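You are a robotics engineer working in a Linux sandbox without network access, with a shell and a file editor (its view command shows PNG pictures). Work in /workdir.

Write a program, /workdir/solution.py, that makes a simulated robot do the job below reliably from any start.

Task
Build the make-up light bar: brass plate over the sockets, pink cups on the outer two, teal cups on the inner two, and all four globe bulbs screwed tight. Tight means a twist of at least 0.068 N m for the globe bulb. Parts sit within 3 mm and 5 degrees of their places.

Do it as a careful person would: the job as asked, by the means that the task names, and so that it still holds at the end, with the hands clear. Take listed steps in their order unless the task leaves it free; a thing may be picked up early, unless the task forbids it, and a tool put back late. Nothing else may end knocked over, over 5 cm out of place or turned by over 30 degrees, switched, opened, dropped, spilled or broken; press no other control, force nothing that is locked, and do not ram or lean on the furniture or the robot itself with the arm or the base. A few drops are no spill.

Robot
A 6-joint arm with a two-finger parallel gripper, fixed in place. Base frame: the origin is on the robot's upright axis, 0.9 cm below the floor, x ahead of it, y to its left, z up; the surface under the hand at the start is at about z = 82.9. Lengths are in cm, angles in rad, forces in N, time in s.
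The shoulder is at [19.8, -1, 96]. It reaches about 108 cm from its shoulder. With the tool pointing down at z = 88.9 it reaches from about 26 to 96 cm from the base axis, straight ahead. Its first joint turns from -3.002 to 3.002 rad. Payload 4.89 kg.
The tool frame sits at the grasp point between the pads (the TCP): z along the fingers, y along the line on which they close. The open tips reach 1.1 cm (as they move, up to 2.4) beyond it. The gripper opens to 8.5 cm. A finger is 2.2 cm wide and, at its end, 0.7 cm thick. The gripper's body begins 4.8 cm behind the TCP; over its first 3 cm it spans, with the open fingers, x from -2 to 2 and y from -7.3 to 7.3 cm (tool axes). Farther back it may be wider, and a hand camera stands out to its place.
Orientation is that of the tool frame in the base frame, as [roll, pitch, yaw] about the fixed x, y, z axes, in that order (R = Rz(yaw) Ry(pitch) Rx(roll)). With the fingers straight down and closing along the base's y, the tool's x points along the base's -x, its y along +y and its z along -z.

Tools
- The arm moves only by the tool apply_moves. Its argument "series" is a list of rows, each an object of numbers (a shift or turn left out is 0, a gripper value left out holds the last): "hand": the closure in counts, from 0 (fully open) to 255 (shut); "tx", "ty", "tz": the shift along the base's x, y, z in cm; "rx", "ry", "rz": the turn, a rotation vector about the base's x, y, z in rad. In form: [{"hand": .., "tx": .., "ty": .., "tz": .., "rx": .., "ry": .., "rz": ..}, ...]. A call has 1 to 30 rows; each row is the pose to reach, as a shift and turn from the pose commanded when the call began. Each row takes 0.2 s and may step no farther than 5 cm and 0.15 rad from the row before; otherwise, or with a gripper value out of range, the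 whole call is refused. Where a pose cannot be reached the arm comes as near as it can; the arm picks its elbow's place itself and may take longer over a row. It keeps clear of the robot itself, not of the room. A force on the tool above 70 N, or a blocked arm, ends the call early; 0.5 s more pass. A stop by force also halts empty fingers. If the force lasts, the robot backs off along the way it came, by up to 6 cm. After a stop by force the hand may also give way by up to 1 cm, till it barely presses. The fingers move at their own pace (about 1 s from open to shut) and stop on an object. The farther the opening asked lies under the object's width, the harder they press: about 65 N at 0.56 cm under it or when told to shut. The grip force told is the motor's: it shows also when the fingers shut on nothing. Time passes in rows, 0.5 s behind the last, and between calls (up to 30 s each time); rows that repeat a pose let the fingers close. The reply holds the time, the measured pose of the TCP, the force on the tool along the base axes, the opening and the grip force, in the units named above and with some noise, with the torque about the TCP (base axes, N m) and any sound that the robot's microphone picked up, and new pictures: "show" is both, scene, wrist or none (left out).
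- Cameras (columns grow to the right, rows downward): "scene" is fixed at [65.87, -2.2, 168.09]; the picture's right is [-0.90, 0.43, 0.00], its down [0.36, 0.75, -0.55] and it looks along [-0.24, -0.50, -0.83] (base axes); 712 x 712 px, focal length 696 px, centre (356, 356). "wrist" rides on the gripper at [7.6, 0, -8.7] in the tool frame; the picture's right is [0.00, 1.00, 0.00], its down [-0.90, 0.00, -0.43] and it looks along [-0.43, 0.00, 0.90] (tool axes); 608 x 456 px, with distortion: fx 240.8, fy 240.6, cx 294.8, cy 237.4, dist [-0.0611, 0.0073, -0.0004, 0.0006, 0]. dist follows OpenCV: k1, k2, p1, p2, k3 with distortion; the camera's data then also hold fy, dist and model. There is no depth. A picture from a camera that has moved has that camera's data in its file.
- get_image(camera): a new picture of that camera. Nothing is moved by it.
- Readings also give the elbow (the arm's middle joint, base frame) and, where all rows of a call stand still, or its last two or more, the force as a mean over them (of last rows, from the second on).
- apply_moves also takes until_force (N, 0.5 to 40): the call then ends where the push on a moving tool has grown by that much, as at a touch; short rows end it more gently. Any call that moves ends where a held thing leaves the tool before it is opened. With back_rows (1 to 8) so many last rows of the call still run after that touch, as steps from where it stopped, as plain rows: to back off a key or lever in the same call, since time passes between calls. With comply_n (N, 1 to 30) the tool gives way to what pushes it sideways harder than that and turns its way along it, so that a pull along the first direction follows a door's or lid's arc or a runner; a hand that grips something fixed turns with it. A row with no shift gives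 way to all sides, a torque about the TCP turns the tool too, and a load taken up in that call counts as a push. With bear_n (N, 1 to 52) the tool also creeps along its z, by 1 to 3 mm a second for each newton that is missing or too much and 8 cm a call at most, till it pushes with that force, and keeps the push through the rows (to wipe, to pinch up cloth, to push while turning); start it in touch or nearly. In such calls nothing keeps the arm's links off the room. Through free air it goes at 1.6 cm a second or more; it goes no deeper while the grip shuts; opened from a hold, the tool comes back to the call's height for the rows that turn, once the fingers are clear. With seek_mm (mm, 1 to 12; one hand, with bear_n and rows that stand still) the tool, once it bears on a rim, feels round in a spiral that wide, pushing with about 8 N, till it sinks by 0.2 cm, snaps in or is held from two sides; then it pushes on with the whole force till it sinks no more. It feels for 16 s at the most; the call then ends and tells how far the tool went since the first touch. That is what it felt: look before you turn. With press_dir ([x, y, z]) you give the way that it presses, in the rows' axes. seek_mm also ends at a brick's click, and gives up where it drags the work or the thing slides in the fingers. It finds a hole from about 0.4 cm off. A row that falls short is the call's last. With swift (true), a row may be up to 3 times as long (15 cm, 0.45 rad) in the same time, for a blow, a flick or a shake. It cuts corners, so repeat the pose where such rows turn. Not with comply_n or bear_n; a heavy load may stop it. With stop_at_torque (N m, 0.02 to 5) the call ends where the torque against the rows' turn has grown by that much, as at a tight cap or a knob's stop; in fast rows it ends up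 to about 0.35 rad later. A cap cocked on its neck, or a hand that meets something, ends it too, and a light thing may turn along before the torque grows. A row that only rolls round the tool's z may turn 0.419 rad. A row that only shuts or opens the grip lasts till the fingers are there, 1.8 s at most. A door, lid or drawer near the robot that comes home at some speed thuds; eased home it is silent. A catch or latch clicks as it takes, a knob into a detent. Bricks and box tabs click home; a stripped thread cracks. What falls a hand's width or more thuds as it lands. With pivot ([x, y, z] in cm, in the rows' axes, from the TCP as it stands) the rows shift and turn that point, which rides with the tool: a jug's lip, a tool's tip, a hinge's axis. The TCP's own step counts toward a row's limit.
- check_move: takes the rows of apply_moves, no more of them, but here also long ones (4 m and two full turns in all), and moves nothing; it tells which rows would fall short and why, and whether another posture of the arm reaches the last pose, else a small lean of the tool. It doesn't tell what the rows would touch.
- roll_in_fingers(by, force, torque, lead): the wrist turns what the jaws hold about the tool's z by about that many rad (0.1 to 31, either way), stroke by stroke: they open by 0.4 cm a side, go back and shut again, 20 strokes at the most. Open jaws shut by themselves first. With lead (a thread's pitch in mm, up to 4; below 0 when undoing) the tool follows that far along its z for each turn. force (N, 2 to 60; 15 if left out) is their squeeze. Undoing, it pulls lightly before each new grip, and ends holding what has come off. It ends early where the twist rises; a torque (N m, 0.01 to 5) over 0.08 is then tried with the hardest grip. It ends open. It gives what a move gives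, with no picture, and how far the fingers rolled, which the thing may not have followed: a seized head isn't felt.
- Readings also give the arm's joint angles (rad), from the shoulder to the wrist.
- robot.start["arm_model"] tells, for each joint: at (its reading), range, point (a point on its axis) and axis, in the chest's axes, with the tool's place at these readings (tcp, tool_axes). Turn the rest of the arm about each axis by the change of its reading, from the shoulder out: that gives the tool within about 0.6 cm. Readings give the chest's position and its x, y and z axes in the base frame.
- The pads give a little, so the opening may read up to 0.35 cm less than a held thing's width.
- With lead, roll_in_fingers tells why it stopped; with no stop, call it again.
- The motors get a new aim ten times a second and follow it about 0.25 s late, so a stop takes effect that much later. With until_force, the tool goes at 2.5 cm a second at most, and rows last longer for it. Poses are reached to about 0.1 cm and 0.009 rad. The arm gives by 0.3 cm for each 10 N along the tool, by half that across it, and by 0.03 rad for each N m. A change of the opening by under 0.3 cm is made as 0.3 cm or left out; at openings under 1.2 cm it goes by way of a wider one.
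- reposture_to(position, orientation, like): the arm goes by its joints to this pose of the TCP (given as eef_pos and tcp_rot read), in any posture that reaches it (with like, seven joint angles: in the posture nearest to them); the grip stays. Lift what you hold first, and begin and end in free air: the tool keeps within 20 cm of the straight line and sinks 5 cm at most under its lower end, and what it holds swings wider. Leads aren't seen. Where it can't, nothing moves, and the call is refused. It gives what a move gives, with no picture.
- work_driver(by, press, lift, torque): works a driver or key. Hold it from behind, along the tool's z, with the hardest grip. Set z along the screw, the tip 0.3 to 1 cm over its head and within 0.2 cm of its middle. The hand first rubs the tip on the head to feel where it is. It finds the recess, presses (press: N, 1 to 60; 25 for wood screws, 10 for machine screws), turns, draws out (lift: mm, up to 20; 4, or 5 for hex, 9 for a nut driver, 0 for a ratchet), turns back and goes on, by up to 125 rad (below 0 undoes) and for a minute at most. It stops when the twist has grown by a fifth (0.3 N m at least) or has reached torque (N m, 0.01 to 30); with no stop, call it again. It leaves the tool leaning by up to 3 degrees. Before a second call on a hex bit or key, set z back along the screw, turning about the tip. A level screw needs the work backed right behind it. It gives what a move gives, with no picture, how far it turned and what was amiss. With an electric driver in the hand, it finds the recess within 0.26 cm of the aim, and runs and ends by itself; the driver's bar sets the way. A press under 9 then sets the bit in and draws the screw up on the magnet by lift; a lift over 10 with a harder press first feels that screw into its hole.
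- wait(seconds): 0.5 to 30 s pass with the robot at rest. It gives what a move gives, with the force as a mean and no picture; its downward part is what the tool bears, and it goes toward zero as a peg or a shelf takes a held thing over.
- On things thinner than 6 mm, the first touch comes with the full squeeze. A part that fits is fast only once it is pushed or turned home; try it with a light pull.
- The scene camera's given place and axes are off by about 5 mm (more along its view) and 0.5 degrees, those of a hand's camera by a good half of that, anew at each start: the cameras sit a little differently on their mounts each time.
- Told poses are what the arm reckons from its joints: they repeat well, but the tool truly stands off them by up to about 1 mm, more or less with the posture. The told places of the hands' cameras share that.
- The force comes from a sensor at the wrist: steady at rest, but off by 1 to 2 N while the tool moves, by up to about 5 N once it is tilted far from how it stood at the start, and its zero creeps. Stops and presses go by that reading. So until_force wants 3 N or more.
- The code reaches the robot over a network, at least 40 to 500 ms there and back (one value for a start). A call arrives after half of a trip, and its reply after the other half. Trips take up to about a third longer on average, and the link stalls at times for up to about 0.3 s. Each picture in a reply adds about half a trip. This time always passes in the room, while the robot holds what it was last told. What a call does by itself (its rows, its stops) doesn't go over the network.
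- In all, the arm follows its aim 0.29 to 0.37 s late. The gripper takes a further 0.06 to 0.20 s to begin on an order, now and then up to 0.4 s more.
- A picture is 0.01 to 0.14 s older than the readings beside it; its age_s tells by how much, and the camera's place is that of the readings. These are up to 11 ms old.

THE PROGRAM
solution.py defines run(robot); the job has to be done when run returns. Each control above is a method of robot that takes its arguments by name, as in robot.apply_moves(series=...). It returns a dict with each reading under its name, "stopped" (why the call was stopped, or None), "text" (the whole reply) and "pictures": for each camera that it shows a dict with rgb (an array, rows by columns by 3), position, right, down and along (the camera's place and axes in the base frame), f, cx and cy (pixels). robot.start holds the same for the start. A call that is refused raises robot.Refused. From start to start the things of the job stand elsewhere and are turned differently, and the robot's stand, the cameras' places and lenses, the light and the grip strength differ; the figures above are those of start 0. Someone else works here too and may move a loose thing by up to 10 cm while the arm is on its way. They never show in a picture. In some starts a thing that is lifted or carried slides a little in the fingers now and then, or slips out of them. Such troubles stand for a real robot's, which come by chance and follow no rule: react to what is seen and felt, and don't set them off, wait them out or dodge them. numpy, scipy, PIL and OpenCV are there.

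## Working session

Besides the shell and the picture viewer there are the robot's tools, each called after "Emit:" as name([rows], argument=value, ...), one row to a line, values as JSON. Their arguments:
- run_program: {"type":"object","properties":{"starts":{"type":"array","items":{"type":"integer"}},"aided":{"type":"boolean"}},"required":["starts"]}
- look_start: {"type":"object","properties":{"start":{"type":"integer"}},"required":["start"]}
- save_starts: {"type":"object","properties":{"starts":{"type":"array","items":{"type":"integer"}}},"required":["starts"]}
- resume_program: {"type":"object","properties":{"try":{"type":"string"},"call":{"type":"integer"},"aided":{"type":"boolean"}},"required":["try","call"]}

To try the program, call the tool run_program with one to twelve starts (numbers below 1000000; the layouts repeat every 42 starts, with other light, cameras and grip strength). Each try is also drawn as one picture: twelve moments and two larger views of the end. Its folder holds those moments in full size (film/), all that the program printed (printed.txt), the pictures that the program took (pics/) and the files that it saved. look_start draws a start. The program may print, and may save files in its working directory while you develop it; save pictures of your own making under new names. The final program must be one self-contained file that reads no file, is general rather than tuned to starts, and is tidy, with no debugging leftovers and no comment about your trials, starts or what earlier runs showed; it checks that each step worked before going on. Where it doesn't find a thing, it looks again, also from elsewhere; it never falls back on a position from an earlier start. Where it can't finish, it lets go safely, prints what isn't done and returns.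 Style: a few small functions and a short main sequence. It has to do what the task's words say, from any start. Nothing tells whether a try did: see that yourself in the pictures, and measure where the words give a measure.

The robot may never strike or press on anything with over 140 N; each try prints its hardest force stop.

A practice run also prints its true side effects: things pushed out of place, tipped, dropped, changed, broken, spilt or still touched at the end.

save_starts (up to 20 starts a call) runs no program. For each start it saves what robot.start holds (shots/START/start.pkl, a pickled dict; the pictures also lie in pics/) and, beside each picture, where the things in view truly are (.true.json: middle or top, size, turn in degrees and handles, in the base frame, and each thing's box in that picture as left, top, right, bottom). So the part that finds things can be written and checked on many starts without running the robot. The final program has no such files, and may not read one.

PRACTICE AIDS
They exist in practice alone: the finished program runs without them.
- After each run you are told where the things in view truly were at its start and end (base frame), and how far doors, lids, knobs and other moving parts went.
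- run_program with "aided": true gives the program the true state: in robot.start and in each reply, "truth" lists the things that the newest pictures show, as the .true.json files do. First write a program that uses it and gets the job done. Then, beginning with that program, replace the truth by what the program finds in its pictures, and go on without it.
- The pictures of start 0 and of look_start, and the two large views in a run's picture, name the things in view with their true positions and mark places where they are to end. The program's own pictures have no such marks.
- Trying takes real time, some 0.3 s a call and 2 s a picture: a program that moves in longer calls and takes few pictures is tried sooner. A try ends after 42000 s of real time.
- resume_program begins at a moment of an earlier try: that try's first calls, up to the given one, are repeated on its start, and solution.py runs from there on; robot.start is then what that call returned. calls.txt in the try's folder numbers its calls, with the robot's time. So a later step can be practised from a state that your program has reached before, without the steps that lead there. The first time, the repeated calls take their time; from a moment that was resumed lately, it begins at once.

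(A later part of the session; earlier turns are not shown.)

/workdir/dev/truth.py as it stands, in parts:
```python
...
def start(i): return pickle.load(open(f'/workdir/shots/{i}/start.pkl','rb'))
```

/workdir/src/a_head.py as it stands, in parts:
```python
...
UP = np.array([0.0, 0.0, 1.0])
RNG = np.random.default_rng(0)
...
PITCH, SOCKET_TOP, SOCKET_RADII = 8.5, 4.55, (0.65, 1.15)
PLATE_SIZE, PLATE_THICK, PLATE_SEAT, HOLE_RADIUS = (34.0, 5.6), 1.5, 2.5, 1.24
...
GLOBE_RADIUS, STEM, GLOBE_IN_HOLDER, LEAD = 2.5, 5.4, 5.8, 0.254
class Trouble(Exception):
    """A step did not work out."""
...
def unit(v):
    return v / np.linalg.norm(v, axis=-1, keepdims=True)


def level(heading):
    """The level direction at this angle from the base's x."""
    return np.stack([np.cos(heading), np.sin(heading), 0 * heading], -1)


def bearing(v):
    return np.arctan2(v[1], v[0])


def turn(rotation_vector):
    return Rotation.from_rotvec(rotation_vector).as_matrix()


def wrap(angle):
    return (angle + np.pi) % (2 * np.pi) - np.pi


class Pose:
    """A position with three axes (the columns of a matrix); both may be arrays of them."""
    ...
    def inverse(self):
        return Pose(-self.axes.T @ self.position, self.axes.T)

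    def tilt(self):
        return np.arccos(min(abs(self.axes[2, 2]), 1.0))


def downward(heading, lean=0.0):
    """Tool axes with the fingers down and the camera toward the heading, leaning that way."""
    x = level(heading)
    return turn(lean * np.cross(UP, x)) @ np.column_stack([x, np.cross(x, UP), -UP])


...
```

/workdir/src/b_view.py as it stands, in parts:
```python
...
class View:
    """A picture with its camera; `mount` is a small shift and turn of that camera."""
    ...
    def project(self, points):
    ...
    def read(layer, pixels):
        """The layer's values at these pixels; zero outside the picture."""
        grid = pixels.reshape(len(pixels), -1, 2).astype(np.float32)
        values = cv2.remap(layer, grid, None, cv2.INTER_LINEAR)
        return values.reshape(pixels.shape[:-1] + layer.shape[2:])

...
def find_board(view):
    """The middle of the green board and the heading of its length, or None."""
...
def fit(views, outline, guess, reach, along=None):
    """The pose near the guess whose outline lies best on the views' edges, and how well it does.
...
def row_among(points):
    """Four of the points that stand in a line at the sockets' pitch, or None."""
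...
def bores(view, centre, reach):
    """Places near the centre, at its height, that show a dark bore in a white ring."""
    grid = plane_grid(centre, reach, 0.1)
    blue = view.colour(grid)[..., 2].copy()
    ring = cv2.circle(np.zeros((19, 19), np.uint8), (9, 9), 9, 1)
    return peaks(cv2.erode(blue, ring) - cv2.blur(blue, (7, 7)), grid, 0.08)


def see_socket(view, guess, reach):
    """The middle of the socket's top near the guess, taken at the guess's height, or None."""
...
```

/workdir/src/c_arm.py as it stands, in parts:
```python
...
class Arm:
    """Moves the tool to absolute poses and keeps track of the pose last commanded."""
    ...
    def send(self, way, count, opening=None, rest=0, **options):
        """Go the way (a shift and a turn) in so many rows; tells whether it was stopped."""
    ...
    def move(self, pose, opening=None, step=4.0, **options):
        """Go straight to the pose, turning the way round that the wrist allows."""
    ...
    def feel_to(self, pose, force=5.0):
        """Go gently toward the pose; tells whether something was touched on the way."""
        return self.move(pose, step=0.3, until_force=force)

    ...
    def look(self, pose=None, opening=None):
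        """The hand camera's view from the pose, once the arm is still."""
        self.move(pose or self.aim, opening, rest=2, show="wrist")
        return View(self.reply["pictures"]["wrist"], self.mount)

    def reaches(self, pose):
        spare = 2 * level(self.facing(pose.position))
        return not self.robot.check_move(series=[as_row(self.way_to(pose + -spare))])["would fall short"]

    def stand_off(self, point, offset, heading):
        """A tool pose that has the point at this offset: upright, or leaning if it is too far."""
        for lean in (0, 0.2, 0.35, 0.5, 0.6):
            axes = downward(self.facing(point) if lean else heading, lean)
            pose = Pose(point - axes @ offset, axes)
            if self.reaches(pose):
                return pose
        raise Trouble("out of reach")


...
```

```bash
cd /workdir/src; cat > d_task.py <<'E'

# ---------------------------------------------------------------- the job

class Part:
    def __init__(self, name, outline, width, opening, squeeze, depth, hover, reach):
        self.__dict__.update(locals())


PLATE = Part("plate", plate_outline, 5.6, 6.9, 5.1, 0.9, 8.5, (1.0, 1.0, 0.6, 0.02, 0.02, 0.06))
CUP = Part("cup", cup_outline, 3.3, 4.8, 2.9, 1.45, 6.5, (1.3, 1.3, 1.3, 0.65, 0.65, 0))
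BULB = Part("bulb", globe_outline, 5.0, 6.3, 4.7, 0.5, 7.0, (1.3, 1.3, 1.0, 0, 0, 0))


def find_sockets(arm):
    middle, heading = find_board(View(arm.robot.start["pictures"]["scene"]))
    heading += np.pi * (np.cos(heading + np.pi / 2 - arm.facing(middle)) < 0)
    board = Pose(middle, turn(heading * UP))
    view = arm.look(arm.stand_off(board.point([-9, 3, 0]), (3, 0, 24), heading + np.pi / 2))
    row = row_among(bores(view, board.point([-9, 3, SOCKET_TOP + 0.3]), 25))
    return row if (row[3] - row[0]) @ level(heading) > 0 else row[::-1]


def calibrate(arm, row):
    """Look at the sockets from many sides; gives their row and corrects the hand camera's place."""
    middle, along = row.mean(0), bearing(row[3] - row[0])
    sightings = []
    for side, lean, distance in ((1, 0, 14), (0, 0, 11), (0.5, 0.4, 11), (1, 0.45, 11), (1, -0.4, 12),
                                 (1.5, -0.3, 11), (2, 0.3, 11), (2, -0.1, 11)):
        axes = downward(along + side * np.pi / 2, lean)
        pose = Pose(middle - axes @ (3, 0, distance), axes)
        if not arm.reaches(pose):
            continue
        view = arm.look(pose)
        for k, guess in enumerate(row):
            column, line = view.project(guess)
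            top = see_socket(view, guess, 1.5) if 30 < column < 578 and 25 < line < 270 else None
            if top is not None:
                sightings.append((view.picture, k, view.project(top)))

    def tops(p):
        return p[6:9] + np.outer(np.arange(4) - 1.5, p[10] * level(p[9]))

    def misses(p):
        seen = [View(picture, p[:6]).project(tops(p)[k]) - pixel for picture, k, pixel in sightings]
        return np.r_[np.ravel(seen) / 0.3, p[:3] / 0.3, p[3:6] / 0.006]

    result = least_squares(misses, np.r_[np.zeros(6), middle, along, PITCH], loss="soft_l1", diff_step=None,
                           jac=lambda p: np.array([(misses(p + d) - misses(p - d)) / 2e-3 for d in 1e-3 * np.eye(11)]).T)
    arm.mount = result.x[:6]
    note("calib", len(sightings), result.x, np.median(abs(result.fun)) * .3, np.max(abs(result.fun[:-6])) * .3)
    return Pose(result.x[6:9], turn(result.x[9] * UP)), tops(result.x)


def inspect(arm, part, guess, heading, spot=np.zeros(3)):
    point = guess.point(spot)
    views = [arm.look(arm.stand_off(point, offset, heading), part.opening)
             for offset in ((4, -4, part.hover + 3), (0, 0, part.hover))]
    pose, quality = fit(views, part.outline, guess, part.reach)
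    return checked(arm, part, pose, quality, 'inspect')


def pick(arm, part, pose, heading, spot=np.zeros(3), rise=6.0):
    lean = 0.0
    if pose.tilt() > 0.12:
        toward = bearing(pose.axes[:, 2])
        flip = np.cos(toward - heading) < 0
        heading, lean = toward + np.pi * flip, pose.tilt() * (-1 if flip else 1)
    elif part is not PLATE:
        pose = Pose(pose.position)
    point = pose.point(spot)
    hover = arm.stand_off(point, (0, 0, part.hover), heading, lean)
    slant = np.arccos(min(1, -hover.axes[:, 2] @ pose.axes[:, 2]))
    grip = Pose(point - hover.axes @ (0, 0, part.depth), hover.axes)
    if part is CUP:
        side = unit(np.cross(hover.axes[:, 1], pose.axes[:, 2]))
        grip = grip + (0.55 * np.sin(slant) * pose.axes[:, 2] - 0 * side)
    arm.move(hover, part.opening)
    arm.move(Pose(grip.point([0, 0, -3]), grip.axes))
    if arm.feel_to(grip, 6):
        note('touched on the way down', arm.reply['contact_force'], arm.tool.position - grip.position)
    width = arm.grip(part.squeeze)
    held = arm.tool.inverse() @ pose
    note('grip', part.name, width, arm.reply['gripper_force'], 'slant', slant, held.position, arm.reply['contact_force'])
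    held.position[1] = 0
    in_hand(arm, part, held, arm.look(), 'shut')
    arm.move(arm.aim + 2 * UP, step=0.7)
    held = in_hand(arm, part, held, arm.look(arm.aim + (rise - 2) * UP), 'lifted')
    return held


def in_hand(arm, part, held, view, tag=''):
    if abs(arm.reply["width"] - part.width + 0.1) > 0.25:
        note('LOST', part.name, arm.reply['width'], arm.reply['text'][-200:])
        raise Trouble("lost")
    reach = (1.0, 0.15, 1.0, 0.02, 0.3, 0.02) if part is not BULB else (1.0, 0.15, 1.0, 0, 0, 0)
    pose, quality = fit([view], part.outline, arm.tool @ held, reach, arm.tool.axes)
    now = arm.tool.inverse() @ pose
    checked(arm, part, pose, quality, f'hand {tag} d={(now.position - held.position).round(2)} r={Rotation.from_matrix(now.axes @ held.axes.T).as_rotvec().round(3)}')
    return held if np.linalg.norm(now.position - held.position) < 0.15 else now


def upright(pose):
    x = pose.axes[:, 0]
    return turn(bearing(x) * UP)


def seat(arm, part, held, target, clearance):
    arm.move((target + clearance * UP) @ held.inverse())
    held = in_hand(arm, part, held, arm.look(), 'hover')
    arm.move((target + clearance * UP) @ held.inverse())
    for attempt in range(2):
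        arm.feel_to((target + -0.4 * UP) @ held.inverse())
        miss = (arm.tool @ held).position - target.position
        note('seat', part.name, miss, arm.reply['contact_force'], arm.reply['torque'])
        if miss[2] < 0.2:
            return
        arm.send(np.zeros(6), 4, bear_n=8, seek_mm=5, press_dir=[0, 0, -1])
        note('seek', arm.reply['text'][-250:], (arm.tool @ held).position - target.position)
        target = Pose(np.r_[(arm.tool @ held).position[:2], target.position[2]], target.axes)
    raise Trouble("not seated")


def let_go(arm, part, rise=6.0):
    arm.grip(part.opening)
    arm.move(Pose(arm.aim.point([0, 0, -rise]), arm.aim.axes), step=2)
    return arm.look()


def over_socket(arm, part, held, socket, height, clearance):
    now = arm.tool @ held
    axes = upright(now)
    back = -6 * level(bearing(arm.aim.axes[:, 0]))
    view = arm.look(Pose(np.r_[(socket + back)[:2], max(now.position[2], socket[2] + clearance + height)], axes) @ held.inverse())
    held = in_hand(arm, part, held, view, 'carried')
    top = see_socket(view, socket, 1.0)
    note('socket', top - socket)
    seat(arm, part, held, Pose(top + height * UP, axes), clearance)
    return top


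def screw(arm, socket):
    facing = arm.facing(socket)
    z = arm.tool.position[2]
    turned = 0.0

    def twist(angle, rate, limit):
        nonlocal turned
        before = arm.aim
        stopped = arm.send(np.r_[0, 0, -LEAD * angle / 2 / np.pi, 0, 0, -angle], int(np.ceil(angle / rate)), stop_at_torque=limit)
        went = -wrap(bearing(arm.aim.axes[:, 0]) - bearing(before.axes[:, 0]) + angle / 2) + angle / 2
        turned += went
        note('twist', round(turned, 3), stopped, arm.reply['torque'], arm.reply['contact_force'])
        return stopped

    def regrip():
        arm.grip(6.0)
        position = np.r_[socket[:2], arm.aim.position[2]]
        back = 2.0 - wrap(bearing(arm.aim.axes[:, 0]) - facing)
        arm.send(np.r_[0, 0, 0, 0, 0, back], int(np.ceil(back / 0.4)))
        arm.move(Pose(position, downward(facing + 2.0)))
        arm.grip(BULB.squeeze)

    for stroke in range(4):
        regrip()
        twist(4.05, 0.2, 0.08)
    regrip()
    twist(1.4, 0.14, 0.06)
    while turned < 20.2 and not twist(min(1.0, 20.21 - turned), 0.04, 0.035):
        pass
    for _ in range(8):
        twist(0.15, 0.005, 0.08)
        if arm.reply['torque'][2] > 0.11:
            break


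def job(arm):
    bar, sockets = calibrate(arm, find_sockets(arm))
    along = bearing(bar.axes[:, 0])
    floor = bar.position[2] - SOCKET_TOP
    across = along + np.pi / 2

    def survey(x, y, heading):
        return arm.look(arm.stand_off(bar.point([x, y, -SOCKET_TOP]), (3, 0, 24), heading))

    survey(0, -7, across)
    spot = np.array([-2.8, 0, 0])
    pose = inspect(arm, PLATE, candidate(arm, 'plate', bar.position, along), along + np.pi, spot)
    held = pick(arm, PLATE, pose, bearing(pose.axes[:, 0]) + np.pi, spot, 5.6)
    target = bar + (PLATE_SEAT - SOCKET_TOP) * UP
    arm.move((target + 4.6 * UP) @ held.inverse(), step=2)
    seat(arm, PLATE, held, target, 2.6)
    let_go(arm, PLATE)
    for k, (x, y) in zip((0, 3, 1, 2), ((36, 6), (33, -12.3), (33, -5.7), (33, -18.9))):
        arm.move(arm.aim + (floor + 14 - arm.aim.position[2]) * UP)
        where = bar.point([32, -5, 0])
        survey(32, -5, arm.facing(where))
        guess = candidate(arm, 'socket cup', bar.point([x, y, -3]), along)
        heading = arm.facing(guess.position)
        pose = inspect(arm, CUP, guess, heading)
        held = pick(arm, CUP, pose, heading, rise=floor + 8.3 - pose.position[2])
        sockets[k] = over_socket(arm, CUP, held, sockets[k], -0.05, 2.55)
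        checked(arm, CUP, *fit([let_go(arm, CUP)], cup_outline, Pose(sockets[k] - 0.05 * UP), (.5, .5, .5, .2, .2, 0)), 'placed')
    for k in range(4):
        arm.move(arm.aim + (floor + 16 - arm.aim.position[2]) * UP)
        survey(0, -12, across)
        guess = candidate(arm, 'globe', bar.point([-14.8 + 8 * k, -18.2, 0]), along)
        pose = inspect(arm, BULB, guess, across)
        held = pick(arm, BULB, pose, across, rise=5.6)
        sockets[k] = over_socket(arm, BULB, held, sockets[k], STEM - 1.0, 1.5)
        screw(arm, sockets[k])
        checked(arm, BULB, *fit([let_go(arm, BULB, 7)], globe_outline, Pose(sockets[k] + 3.7 * UP), (.5, .5, 1, 0, 0, 0)), 'placed')
    survey(0, -3, across)
E
cat > ../dev/harness.py <<'E'

import pickle, traceback, time
np.set_printoptions(precision=3, suppress=True, linewidth=200)
LOG = []


class Spy:
    def __init__(self, robot):
        self._r = robot; self.start = robot.start; self.Refused = robot.Refused
        LOG.append(('start', {}, robot.start)); self.n = 0

    def __getattr__(self, name):
        def call(**k):
            r = getattr(self._r, name)(**k)
            q = dict(r)
            q['pictures'] = {c: {**p, 'rgb': cv2.imencode('.png', p['rgb'])[1]} for c, p in (r.get('pictures') or {}).items()}
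            LOG.append((name, k, q))
            if r.get('stopped') and 'until_force' not in k and 'stop_at_torque' not in k or 'leave' in str(r.get('stopped')) or 'left' in str(r.get('stopped')):
                note('STOP', r['stopped'])
            if r.get('sound') or 'thud' in r.get('text', '') or 'crack' in r.get('text', ''):
                note('SOUND', r['text'][-200:])
            return r
        return call


def note(*a):
    with open('notes.txt', 'a') as f:
        print(len(LOG) - 1, next((l[2]['clock'] for l in LOG[::-1] if 'clock' in l[2]), 0), *a, file=f)


def newest_truth():
    return next((l[2]['truth'] for l in LOG[::-1] if l[2].get('truth') and l[2].get('pictures')), [])


def true_pose(name, near):
    T = [t for t in newest_truth() if name in t['name']]
    if not T:
        return None, None
    t = min(T, key=lambda t: np.linalg.norm(np.array(t['centre']) - near))
    up = {'plate': .75, 'socket cup': 1.0, 'globe': 1.45}[name]
    return np.array(t['centre']) + up * UP, t


def candidate(arm, name, near, along):
    p, t = true_pose(name, near)
    yaw = np.radians(t['yaw'] + 180) if name == 'plate' else 0
    return Pose(p + RNG.normal(0, .2, 3), turn(yaw * UP))


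def checked(arm, part, pose, quality, tag):
    p, t = true_pose({'plate': 'plate', 'cup': 'socket cup', 'bulb': 'globe'}[part.name], pose.position)
    LOG.append(('fit', dict(part=part.name, tag=tag, mount=arm.mount), dict(position=pose.position, axes=pose.axes, quality=quality)))
    note(tag, part.name, 'q', round(float(quality), 2), 'tilt', round(np.degrees(pose.tilt()), 1), 'err', None if p is None else ((pose.position - p).round(2), t['tilt']))
    return pose


def run(robot):
    arm = Arm(Spy(robot))
    try:
        job(arm)
    except Exception:
        note(traceback.format_exc())
        print(traceback.format_exc()[-300:])
        try:
            arm.send(np.zeros(6), 1, show='both')
        except Exception:
            pass
    pickle.dump(LOG, open('log.pkl', 'wb'))
E
python - <<'E'
s=open('/workdir/src/c_arm.py').read()
s=s.replace('''    def stand_off(self, point, offset, heading):
        """A tool pose that has the point at this offset: upright, or leaning if it is too far."""
        for lean in (0, 0.2, 0.35, 0.5, 0.6):
            axes = downward(self.facing(point) if lean else heading, lean)
''','''    def stand_off(self, point, offset, heading, lean=0.0):
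        """A tool pose that has the point at this offset; it leans more where the point is too far."""
        for more in (0, 0.2, 0.35, 0.5, 0.6):
            axes = downward(heading, lean + more)
''')
open('/workdir/src/c_arm.py','w').write(s)
E
cd /workdir; cat src/a_head.py src/b_view.py src/c_arm.py src/d_task.py dev/harness.py > solution.py
cd dev; cat > t5.py <<'E'
import pickle,time
exec(open('../solution.py').read())
L=pickle.load(open('../runs/007_start0/log.pkl','rb'))
PP=[l[2]['pictures']['wrist'] for l in L if l[0]=='get_image']
S=np.array([[26.113,-51.602,88.57],[34.362,-49.609,88.57],[42.618,-47.616,88.57],[50.90,-45.617,88.57]])
for p in PP:
    v=View(p); t=time.time()
    print([None if (x:=see_socket(v,s+[.5,.3,0],1.5)) is None else (x-s).round(2) for s in S],round(time.time()-t,2), row_among(bores(v,S.mean(0),25)) is not None)
L=pickle.load(open('../runs/012_start0/log.pkl','rb'))
v=View(L[0][2]['pictures']['wrist']); a=type('A',(),{})(); 
tool=Pose(L[0][2]['eef_pos'],Rotation.from_euler('xyz',L[0][2]['tcp_rot']).as_matrix())
for i in range(4):
    t=time.time(); p,q=fit([v],cup_outline,Pose(tool.point([0,0,1.3])),(1,.15,1,.02,.3,.02),tool.axes); print((tool.inverse()@p).position,q,np.degrees(p.tilt()),time.time()-t)
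E
python t5.py
```

```text
[array([ 0.21, -0.19,  0.  ]), array([ 0.08, -0.3 ,  0.  ]), array([-0.12, -0.43,  0.  ]), array([-0.27, -0.52,  0.  ])] 0.51 True
[array([0.45, 0.01, 0.  ]), array([ 0.25, -0.1 ,  0.  ]), array([ 0.14, -0.23,  0.  ]), array([-0.03, -0.36,  0.  ])] 0.48 True
[array([ 0.12, -0.17,  0.  ]), array([ 0.01, -0.26,  0.  ]), array([-0.12, -0.37,  0.  ]), array([-0.22, -0.51,  0.  ])] 0.48 True
[array([ 0.13, -0.09,  0.  ]), array([ 0.01, -0.2 ,  0.  ]), array([-0.17, -0.31,  0.  ]), array([-0.35, -0.44,  0.  ])] 0.48 True
[array([0.49, 0.06, 0.  ]), array([ 0.33, -0.05,  0.  ]), array([ 0.13, -0.17,  0.  ]), array([-0.04, -0.3 ,  0.  ])] 0.48 True
[array([0.29, 0.27, 0.  ]), array([0.17, 0.16, 0.  ]), array([-0.01,  0.06,  0.  ]), array([-0.13, -0.03,  0.  ])] 0.48 True
[None, array([ 0.2 , -0.09,  0.  ]), array([-0.01, -0.22,  0.  ]), array([-0.18, -0.34,  0.  ])] 0.37 False
[-0.264 -0.15   1.52 ] 1.0278406 1.1212898159072955 0.19125771522521973
[-0.263 -0.15   1.518] 1.0286169 0.8123350897999448 0.13321256637573242
[-0.281 -0.15   1.547] 1.0301797 1.1310687246176405 0.12965011596679688
[-0.282 -0.15   1.549] 1.0300153 1.028695684880165 0.1300055980682373
```

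Emit:
run_program(starts=[1], aided=true)

```text
start 1: the program ran to its end; ended at 1 s after 2 calls; force stops 0; side effects: none; picture: runs/013_start1/film.png
truly, at the start (base frame, cm): brass cover plate middle [39.1, -58.8, 83.7], turned -166.0 degrees; fluted socket cup middle [71.3, -31.6, 82.7], turned 20.0 degrees; fluted socket cup middle [70.3, -47.5, 83.9], turned -166.0 degrees; fluted socket cup middle [73.6, -60.2, 83.9], turned -166.0 degrees; fluted socket cup middle [71.9, -53.8, 83.9], turned -166.0 degrees; globe bulb middle [50.3, -65.5, 87.3], turned -166.0 degrees; globe bulb middle [42.6, -67.5, 87.3], turned -166.0 degrees; globe bulb middle [34.8, -69.4, 87.3], turned -166.0 degrees; globe bulb middle [27.1, -71.4, 87.3], turned -166.0 degrees; light bar base middle [36.9, -50.1, 85.2], turned -166.0 degrees; light bar work board middle [48.5, -56.4, 83.4], turned -166.0 degrees
truly, at the end (base frame, cm): brass cover plate middle [39.1, -58.8, 83.7], turned -166.0 degrees; fluted socket cup middle [71.3, -31.6, 82.7], turned 20.0 degrees; fluted socket cup middle [70.3, -47.5, 83.9], turned -166.0 degrees; fluted socket cup middle [73.6, -60.2, 83.9], turned -166.0 degrees; fluted socket cup middle [71.9, -53.8, 83.9], turned -166.0 degrees; globe bulb middle [50.3, -65.5, 87.3], turned -166.0 degrees; globe bulb middle [42.6, -67.5, 87.3], turned -166.0 degrees; globe bulb middle [34.8, -69.4, 87.3], turned -166.0 degrees; globe bulb middle [27.1, -71.4, 87.3], turned -166.0 degrees; light bar base middle [36.9, -50.1, 85.2], turned -166.0 degrees; light bar work board middle [48.5, -56.4, 83.4], turned -166.0 degrees
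     ~~~~~~~~~~~~^^^^^^
  File "solution.py", line 316, in reaches
    return not self.robot.check_move(series=[as_row(self.way_to(pose + -spare))])["would fall short"]
               ~~~~~~~~~~~~~~~~~~~~~~~~~~~~~~~~~~~~~~~~~~~~~~~~~~~~~~~~~~~~~~~~~~^^^^^^^^^^^^^^^^^^^^
KeyError: 'would fall short'
```

```bash
cd /workdir; python - <<'E'
import pickle
for n,k,r in pickle.load(open('runs/013_start1/log.pkl','rb')):
    if n=='check_move': print(k,{a:b for a,b in r.items() if a not in('pictures','truth')})
E
grep -rh -i "short" runs/0*/printed.txt | cut -c1-500 | head -5
```

```text
{'series': [{'tx': -1.3921588295720326, 'ty': -35.29460578648559, 'tz': -0.9499999999999886, 'rx': -0.00012068078328240946, 'ry': -0.0027858867485863166, 'rz': -1.4307633961735455}]} {'stopped': None, 'text': 'every row is in reach', 'every row is in reach': ''}
{'stopped': None, 'text': 'would fall short: row 1 (row 1: joint 3 at its end (1 is at the shoulder); short by 26.5 cm and 0.0 rad; no clear posture reaches the last pose from here)', 'would fall short': 'row 1 (row 1: joint 3 at its end (1 is at the shoulder); short by 26.5 cm and 0.0 rad; no clear posture reaches the last pose from here)', 'truth': [{'name': 'brass cover plate', 'centre': [40.6, -57.5, 84.9], 'size': [34.0, 5.6, 1.5], 'yaw': -167.0, 'tilt': 0, 'foot_top_z': [84.1, 85.6]}, {'na
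    return not self.robot.check_move(series=[as_row(self.way_to(pose + -spare))])["would fall short"]
KeyError: 'would fall short'
```

```bash
cd /workdir; sed -i 's/        return not self.robot.check_move(series=\[as_row(self.way_to(pose + -spare))\])\["would fall short"\]/        return "would fall short" not in self.robot.check_move(series=[as_row(self.way_to(pose + -spare))])/' src/c_arm.py; grep -n "fall short" src/c_arm.py
cat > dev/mkdev.sh <<'E'
#!/bin/bash
cd /workdir; cat src/a_head.py src/b_view.py src/c_arm.py src/d_task.py dev/harness.py > solution.py; python -m py_compile solution.py
E
chmod +x dev/mkdev.sh; dev/mkdev.sh
```

```text
69:        return "would fall short" not in self.robot.check_move(series=[as_row(self.way_to(pose + -spare))])
```

Emit:
run_program(starts=[1], aided=true)

```text
start 1: the program ran to its end; ended at 123 s after 81 calls; force stops 0; side effects: none; picture: runs/014_start1/film.png
truly, at the start (base frame, cm): brass cover plate middle [39.1, -58.8, 83.7], turned -166.0 degrees; fluted socket cup middle [71.3, -31.6, 82.7], turned 20.0 degrees; fluted socket cup middle [70.3, -47.5, 83.9], turned -166.0 degrees; fluted socket cup middle [73.6, -60.2, 83.9], turned -166.0 degrees; fluted socket cup middle [71.9, -53.8, 83.9], turned -166.0 degrees; globe bulb middle [50.3, -65.5, 87.3], turned -166.0 degrees; globe bulb middle [42.6, -67.5, 87.3], turned -166.0 degrees; globe bulb middle [34.8, -69.4, 87.3], turned -166.0 degrees; globe bulb middle [27.1, -71.4, 87.3], turned -166.0 degrees; light bar base middle [36.9, -50.1, 85.2], turned -166.0 degrees; light bar work board middle [48.5, -56.4, 83.4], turned -166.0 degrees
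truly, at the end (base frame, cm): brass cover plate middle [36.9, -50.1, 84.7], turned -166.0 degrees; fluted socket cup middle [24.6, -53.3, 86.4], turned 20.0 degrees; fluted socket cup middle [70.3, -47.5, 83.9], turned -166.0 degrees; fluted socket cup middle [73.6, -60.2, 83.9], turned -166.0 degrees; fluted socket cup middle [56.2, -51.1, 83.9], turned -168.0 degrees; globe bulb middle [50.3, -65.5, 87.3], turned -166.0 degrees; globe bulb middle [42.6, -67.5, 87.3], turned -166.0 degrees; globe bulb middle [34.8, -69.4, 87.3], turned -166.0 degrees; globe bulb middle [27.1, -71.4, 87.3], turned -166.0 degrees; light bar work board middle [48.5, -56.4, 83.4], turned -166.0 degrees; light bar base middle [36.9, -50.1, 85.2], turned -166.0 degrees; wax heat dial middle [64.2, -67.1, 85.7], turned to 0.0 degrees (shut 0.0, open 140.0); wax warmer middle [66.4, -75.6, 85.5], turned -166.0 degrees; roller heater switch middle [79.4, -66.0, 84.5], turned to -0.0 degrees (shut 0.0, open 50.0); hair dryer middle [85.1, -52.3, 85.3], turned -166.0 degrees; nail lamp middle [46.3, -81.8, 87.0], turned -166.0 degrees
truly, parts that move: nail lamp button slides from 0 (shut) to 3 (open) mm: -0 at the start, -0 to -0 on the way, -0 at the end; wax heat dial turns from 0 (shut) to 140 (open) degrees: 0 at the start, 0 to 0 on the way, 0 at the end; curling wand switch turns from 0 (shut) to 50 (open) degrees: -0 at the start, -0 to -0 on the way, -0 at the end; hair dryer switch turns from 0 (shut) to 50 (open) degrees: -0 at the start, -0 to -0 on the way, -0 at the end; roller heater switch turns from 0 (shut) to 50 (open) degrees: -0 at the start, -0 to -0 on the way, -0 at the end; roller heater lid turns from 0 (shut) to 95 (open) degrees: -0 at the start, -0 to -0 on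 the way, -0 at the end
CUP, held, sockets[k], -0.05, 2.55)
                 ~~~~~~~~~~~^^^^^^^^^^^^^^^^^^^^^^^^^^^^^^^^^^^^^^^^^
  File "solution.py", line 467, in over_socket
    held = in_hand(arm, part, held, view, 'carried')
  File "solution.py", line 427, in in_hand
    raise Trouble("lost")
<run_path>.Trouble: lost
```

```bash
cd /workdir; cut -c1-250 runs/014_start1/notes.txt | head -50
```

```text
18 27.5 calib 25 [  0.12    0.232  -0.048  -0.003  -0.003   0.002  36.838 -50.104  87.401   0.256   8.441] 0.11409402060493523 0.47998044490814207
25 37.2 inspect plate q 1.38 tilt 0.4 err (array([-0.  , -0.01, -0.23]), 0)
30 45.0 grip plate 5.61 27.9 slant 0.0070640113858181424 [-2.793 -0.03   0.879] [0.6, 0.8, 1.0]
32 46.3 hand shut d=[-0.03  0.03 -0.04] r=[ 0.015  0.002 -0.   ] plate q 0.91 tilt 0.5 err (array([ 0.01,  0.06, -0.19]), 0)
35 49.5 hand lifted d=[ 0.   -0.   -0.07] r=[0.007 0.    0.   ] plate q 0.82 tilt 0.2 err (array([-0.02,  0.02, -0.15]), 0)
39 54.1 hand hover d=[-0.05  0.    0.03] r=[ 0.011 -0.002 -0.001] plate q 0.71 tilt 0.7 err (array([ 0.06,  0.03, -0.26]), 1)
41 58.6 seat plate [ 0.046  0.006 -0.146] [0.8, 0.9, -0.2] [-0.05, 0.1, 0.0]
52 72.0 inspect cup q 1.21 tilt 3.0 err (array([-0.08, -0.03,  0.05]), 0)
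57 79.0 grip cup 3.28 20.4 slant 0.0 [-0.019  0.005  1.438] [0.6, 0.5, 0.5]
59 80.3 hand shut d=[ 0.02  0.02 -0.02] r=[-0.019 -0.015  0.015] cup q 0.95 tilt 1.4 err (array([-0.1 , -0.01,  0.08]), 0)
62 83.5 hand lifted d=[0.13 0.03 0.23] r=[ 0.014 -0.005 -0.004] cup q 0.84 tilt 0.9 err (array([-0.19,  0.05,  0.16]), 0)
64 87.4 hand carried d=[-0.04  0.01  0.28] r=[-0.019 -0.001  0.02 ] cup q 1.19 tilt 0.9 err (array([-0.17,  0.14,  0.16]), 1)
64 87.4 socket [-0.071  0.025  0.   ]
67 90.5 hand hover d=[-0.03 -0.02 -0.  ] r=[0.016 0.001 0.02 ] cup q 1.05 tilt 1.0 err (array([-0.09,  0.03,  0.07]), 1)
69 94.5 seat cup [-0.029  0.049  0.18 ] [0.6, 0.2, -0.1] [-0.01, 0.08, 0.01]
73 99.0 placed cup q 0.9 tilt 0.7 err (array([-0.2 ,  0.08,  0.45]), 0)
82 108.3 inspect cup q 1.29 tilt 2.7 err (array([-0.06, -0.05,  0.13]), 0)
87 115.5 grip cup 3.37 22.2 slant 0.0 [ 0.004 -0.033  1.469] [0.8, 0.4, -0.1]
89 116.8 hand shut d=[-0.02 -0.01  0.09] r=[ 0.011 -0.035  0.002] cup q 1.23 tilt 2.1 err (array([-0.13, -0.04,  0.04]), 0)
92 120.0 hand lifted d=[-0.01  0.02  0.11] r=[ 0.013 -0.033  0.001] cup q 1.07 tilt 1.7 err (array([-0.11,  0.01, -0.02]), 0)
93 122.0 STOP stopped in row 7: the held thing left the tool; the commanded pose is now the measured one
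93 122.0 LOST cup 2.93 
chest position: [-0.01, -0.01, 95.99]
chest axes: [[1.0, 0.0, 0.0001], [0.0, 1.0, 0.0], [-0.0001, 0.0, 1.0]]
stopped in row 7: the held thing left the tool; the commanded pose is now the measured one
93 122.0 Traceback (most recent call last):
  File "solution.py", line 605, in run
    job(arm)
    ~~~^^^^^
  File "solution.py", line 534, in job
    sockets[k] = over_socket(arm, CUP, held, sockets[k], -0.05, 2.55)
                 ~~~~~~~~~~~^^^^^^^^^^^^^^^^^^^^^^^^^^^^^^^^^^^^^^^^^
  File "solution.py", line 467, in over_socket
    held = in_hand(arm, part, held, view, 'carried')
  File "solution.py", line 427, in in_hand
    raise Trouble("lost")
<run_path>.Trouble: lost
```

View /workdir/runs/014_start1/film.png

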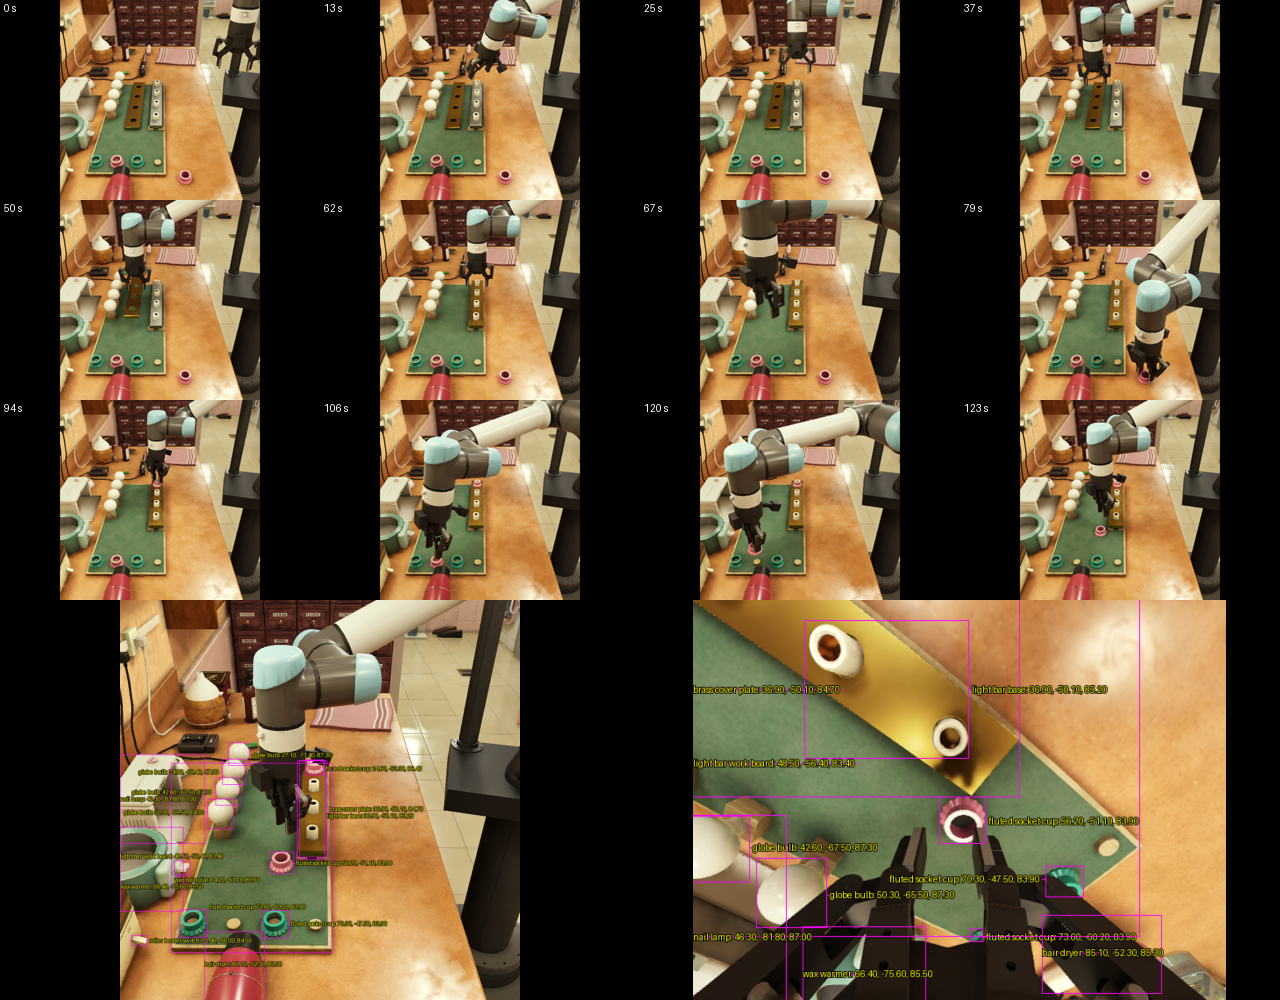

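```bash
cd /workdir; python - <<'E'
s=open('src/d_task.py').read()
a=s.index("    survey(0, -7, across)\n")
s=s[:a]+'''    def tries(n, f):
        for i in range(n):
            try:
                return f(i)
            except Trouble as t:
                note('TROUBLE', t)
                arm.send(np.zeros(6), 1, show='both')
                if abs(arm.reply['gripper_force']) > 5 and str(t) != 'lost':
                    raise
                arm.move(arm.aim + (floor + 18 - arm.aim.position[2]) * UP)
                arm.send(np.zeros(6), 1, 7, show='both')
                note('TRUTH', [(t['name'][:9], (bar.inverse().point(t['centre']) + [0, 9, SOCKET_TOP]).round(1).tolist(), t['tilt']) for t in newest_truth() if t['name'][:4] in ('bras', 'flut', 'glob')])
        return False

    def plate(i):
        survey(0, -7, across)
        spot = np.array([-2.8, 0, 0])
        pose = inspect(arm, PLATE, candidate(arm, 'plate', bar.position, along), along + np.pi, spot)
        held = pick(arm, PLATE, pose, bearing(pose.axes[:, 0]) + np.pi, spot, 5.6)
        target = bar + (PLATE_SEAT - SOCKET_TOP) * UP
        arm.move((target + 4.6 * UP) @ held.inverse(), step=2)
        seat(arm, PLATE, held, target, 2.6)
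        let_go(arm, PLATE)
        return True

    def cup(i):
        arm.move(arm.aim + (floor + 14 - arm.aim.position[2]) * UP)
        where = bar.point([32 - 14 * (i > 0), -5, 0])
        survey(32 - 14 * (i > 0), -5, arm.facing(where))
        guess = candidate(arm, 'socket cup', bar.point([x, y, -3]), along) if i == 0 else lost_one('socket cup', bar)
        heading = arm.facing(guess.position)
        pose = inspect(arm, CUP, guess, heading)
        held = pick(arm, CUP, pose, heading, rise=floor + 8.3 - pose.position[2])
        sockets[k] = over_socket(arm, CUP, held, sockets[k], -0.05, 2.55)
        let_go(arm, CUP)

    def bulb(i):
        arm.move(arm.aim + (floor + 16 - arm.aim.position[2]) * UP)
        survey(0, -12, across)
        guess = candidate(arm, 'globe', bar.point([-14.8 + 8 * k, -18.2, 0]), along)
        pose = inspect(arm, BULB, guess, across)
        held = pick(arm, BULB, pose, across, rise=5.6)
        sockets[k] = over_socket(arm, BULB, held, sockets[k], STEM - 1.0, 1.5)
        screw(arm, sockets[k])
        checked(arm, BULB, *fit([let_go(arm, BULB, 7)], globe_outline, Pose(sockets[k] + 3.7 * UP), (.5, .5, 1, 0, 0, 0)), 'placed')

    if not tries(2, plate):
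        return
    for k, (x, y) in zip((0, 3, 1, 2), ((36, 6), (33, -12.3), (33, -5.7), (33, -18.9))):
        tries(2, cup)
    for k in range(4):
        tries(1, bulb)
    survey(0, -3, across)
'''
s=s.replace("    for stroke in range(4):\n        regrip()","    if k_short():\n        return\n    for stroke in range(4):\n        regrip()")
open('src/d_task.py','w').write(s)
s=open('dev/harness.py').read()
s=s.replace("def checked(",'''SCREWED = []


def k_short():
    SCREWED.append(1)
    return len(SCREWED) != 2


def lost_one(name, bar):
    T = [t for t in newest_truth() if name in t['name']]
    homes = np.array([bar.point([x, y, 0]) for x, y in ((33, -5.7), (33, -12.3), (33, -18.9), (-12.75, 0), (-4.25, 0), (4.25, 0), (12.75, 0))])
    t = max(T, key=lambda t: np.linalg.norm((homes - t['centre'])[:, :2], axis=1).min())
    return Pose(np.array(t['centre']) + UP)


def checked(''')
open('dev/harness.py','w').write(s)
E
dev/mkdev.sh
```

```text
(no output)
```

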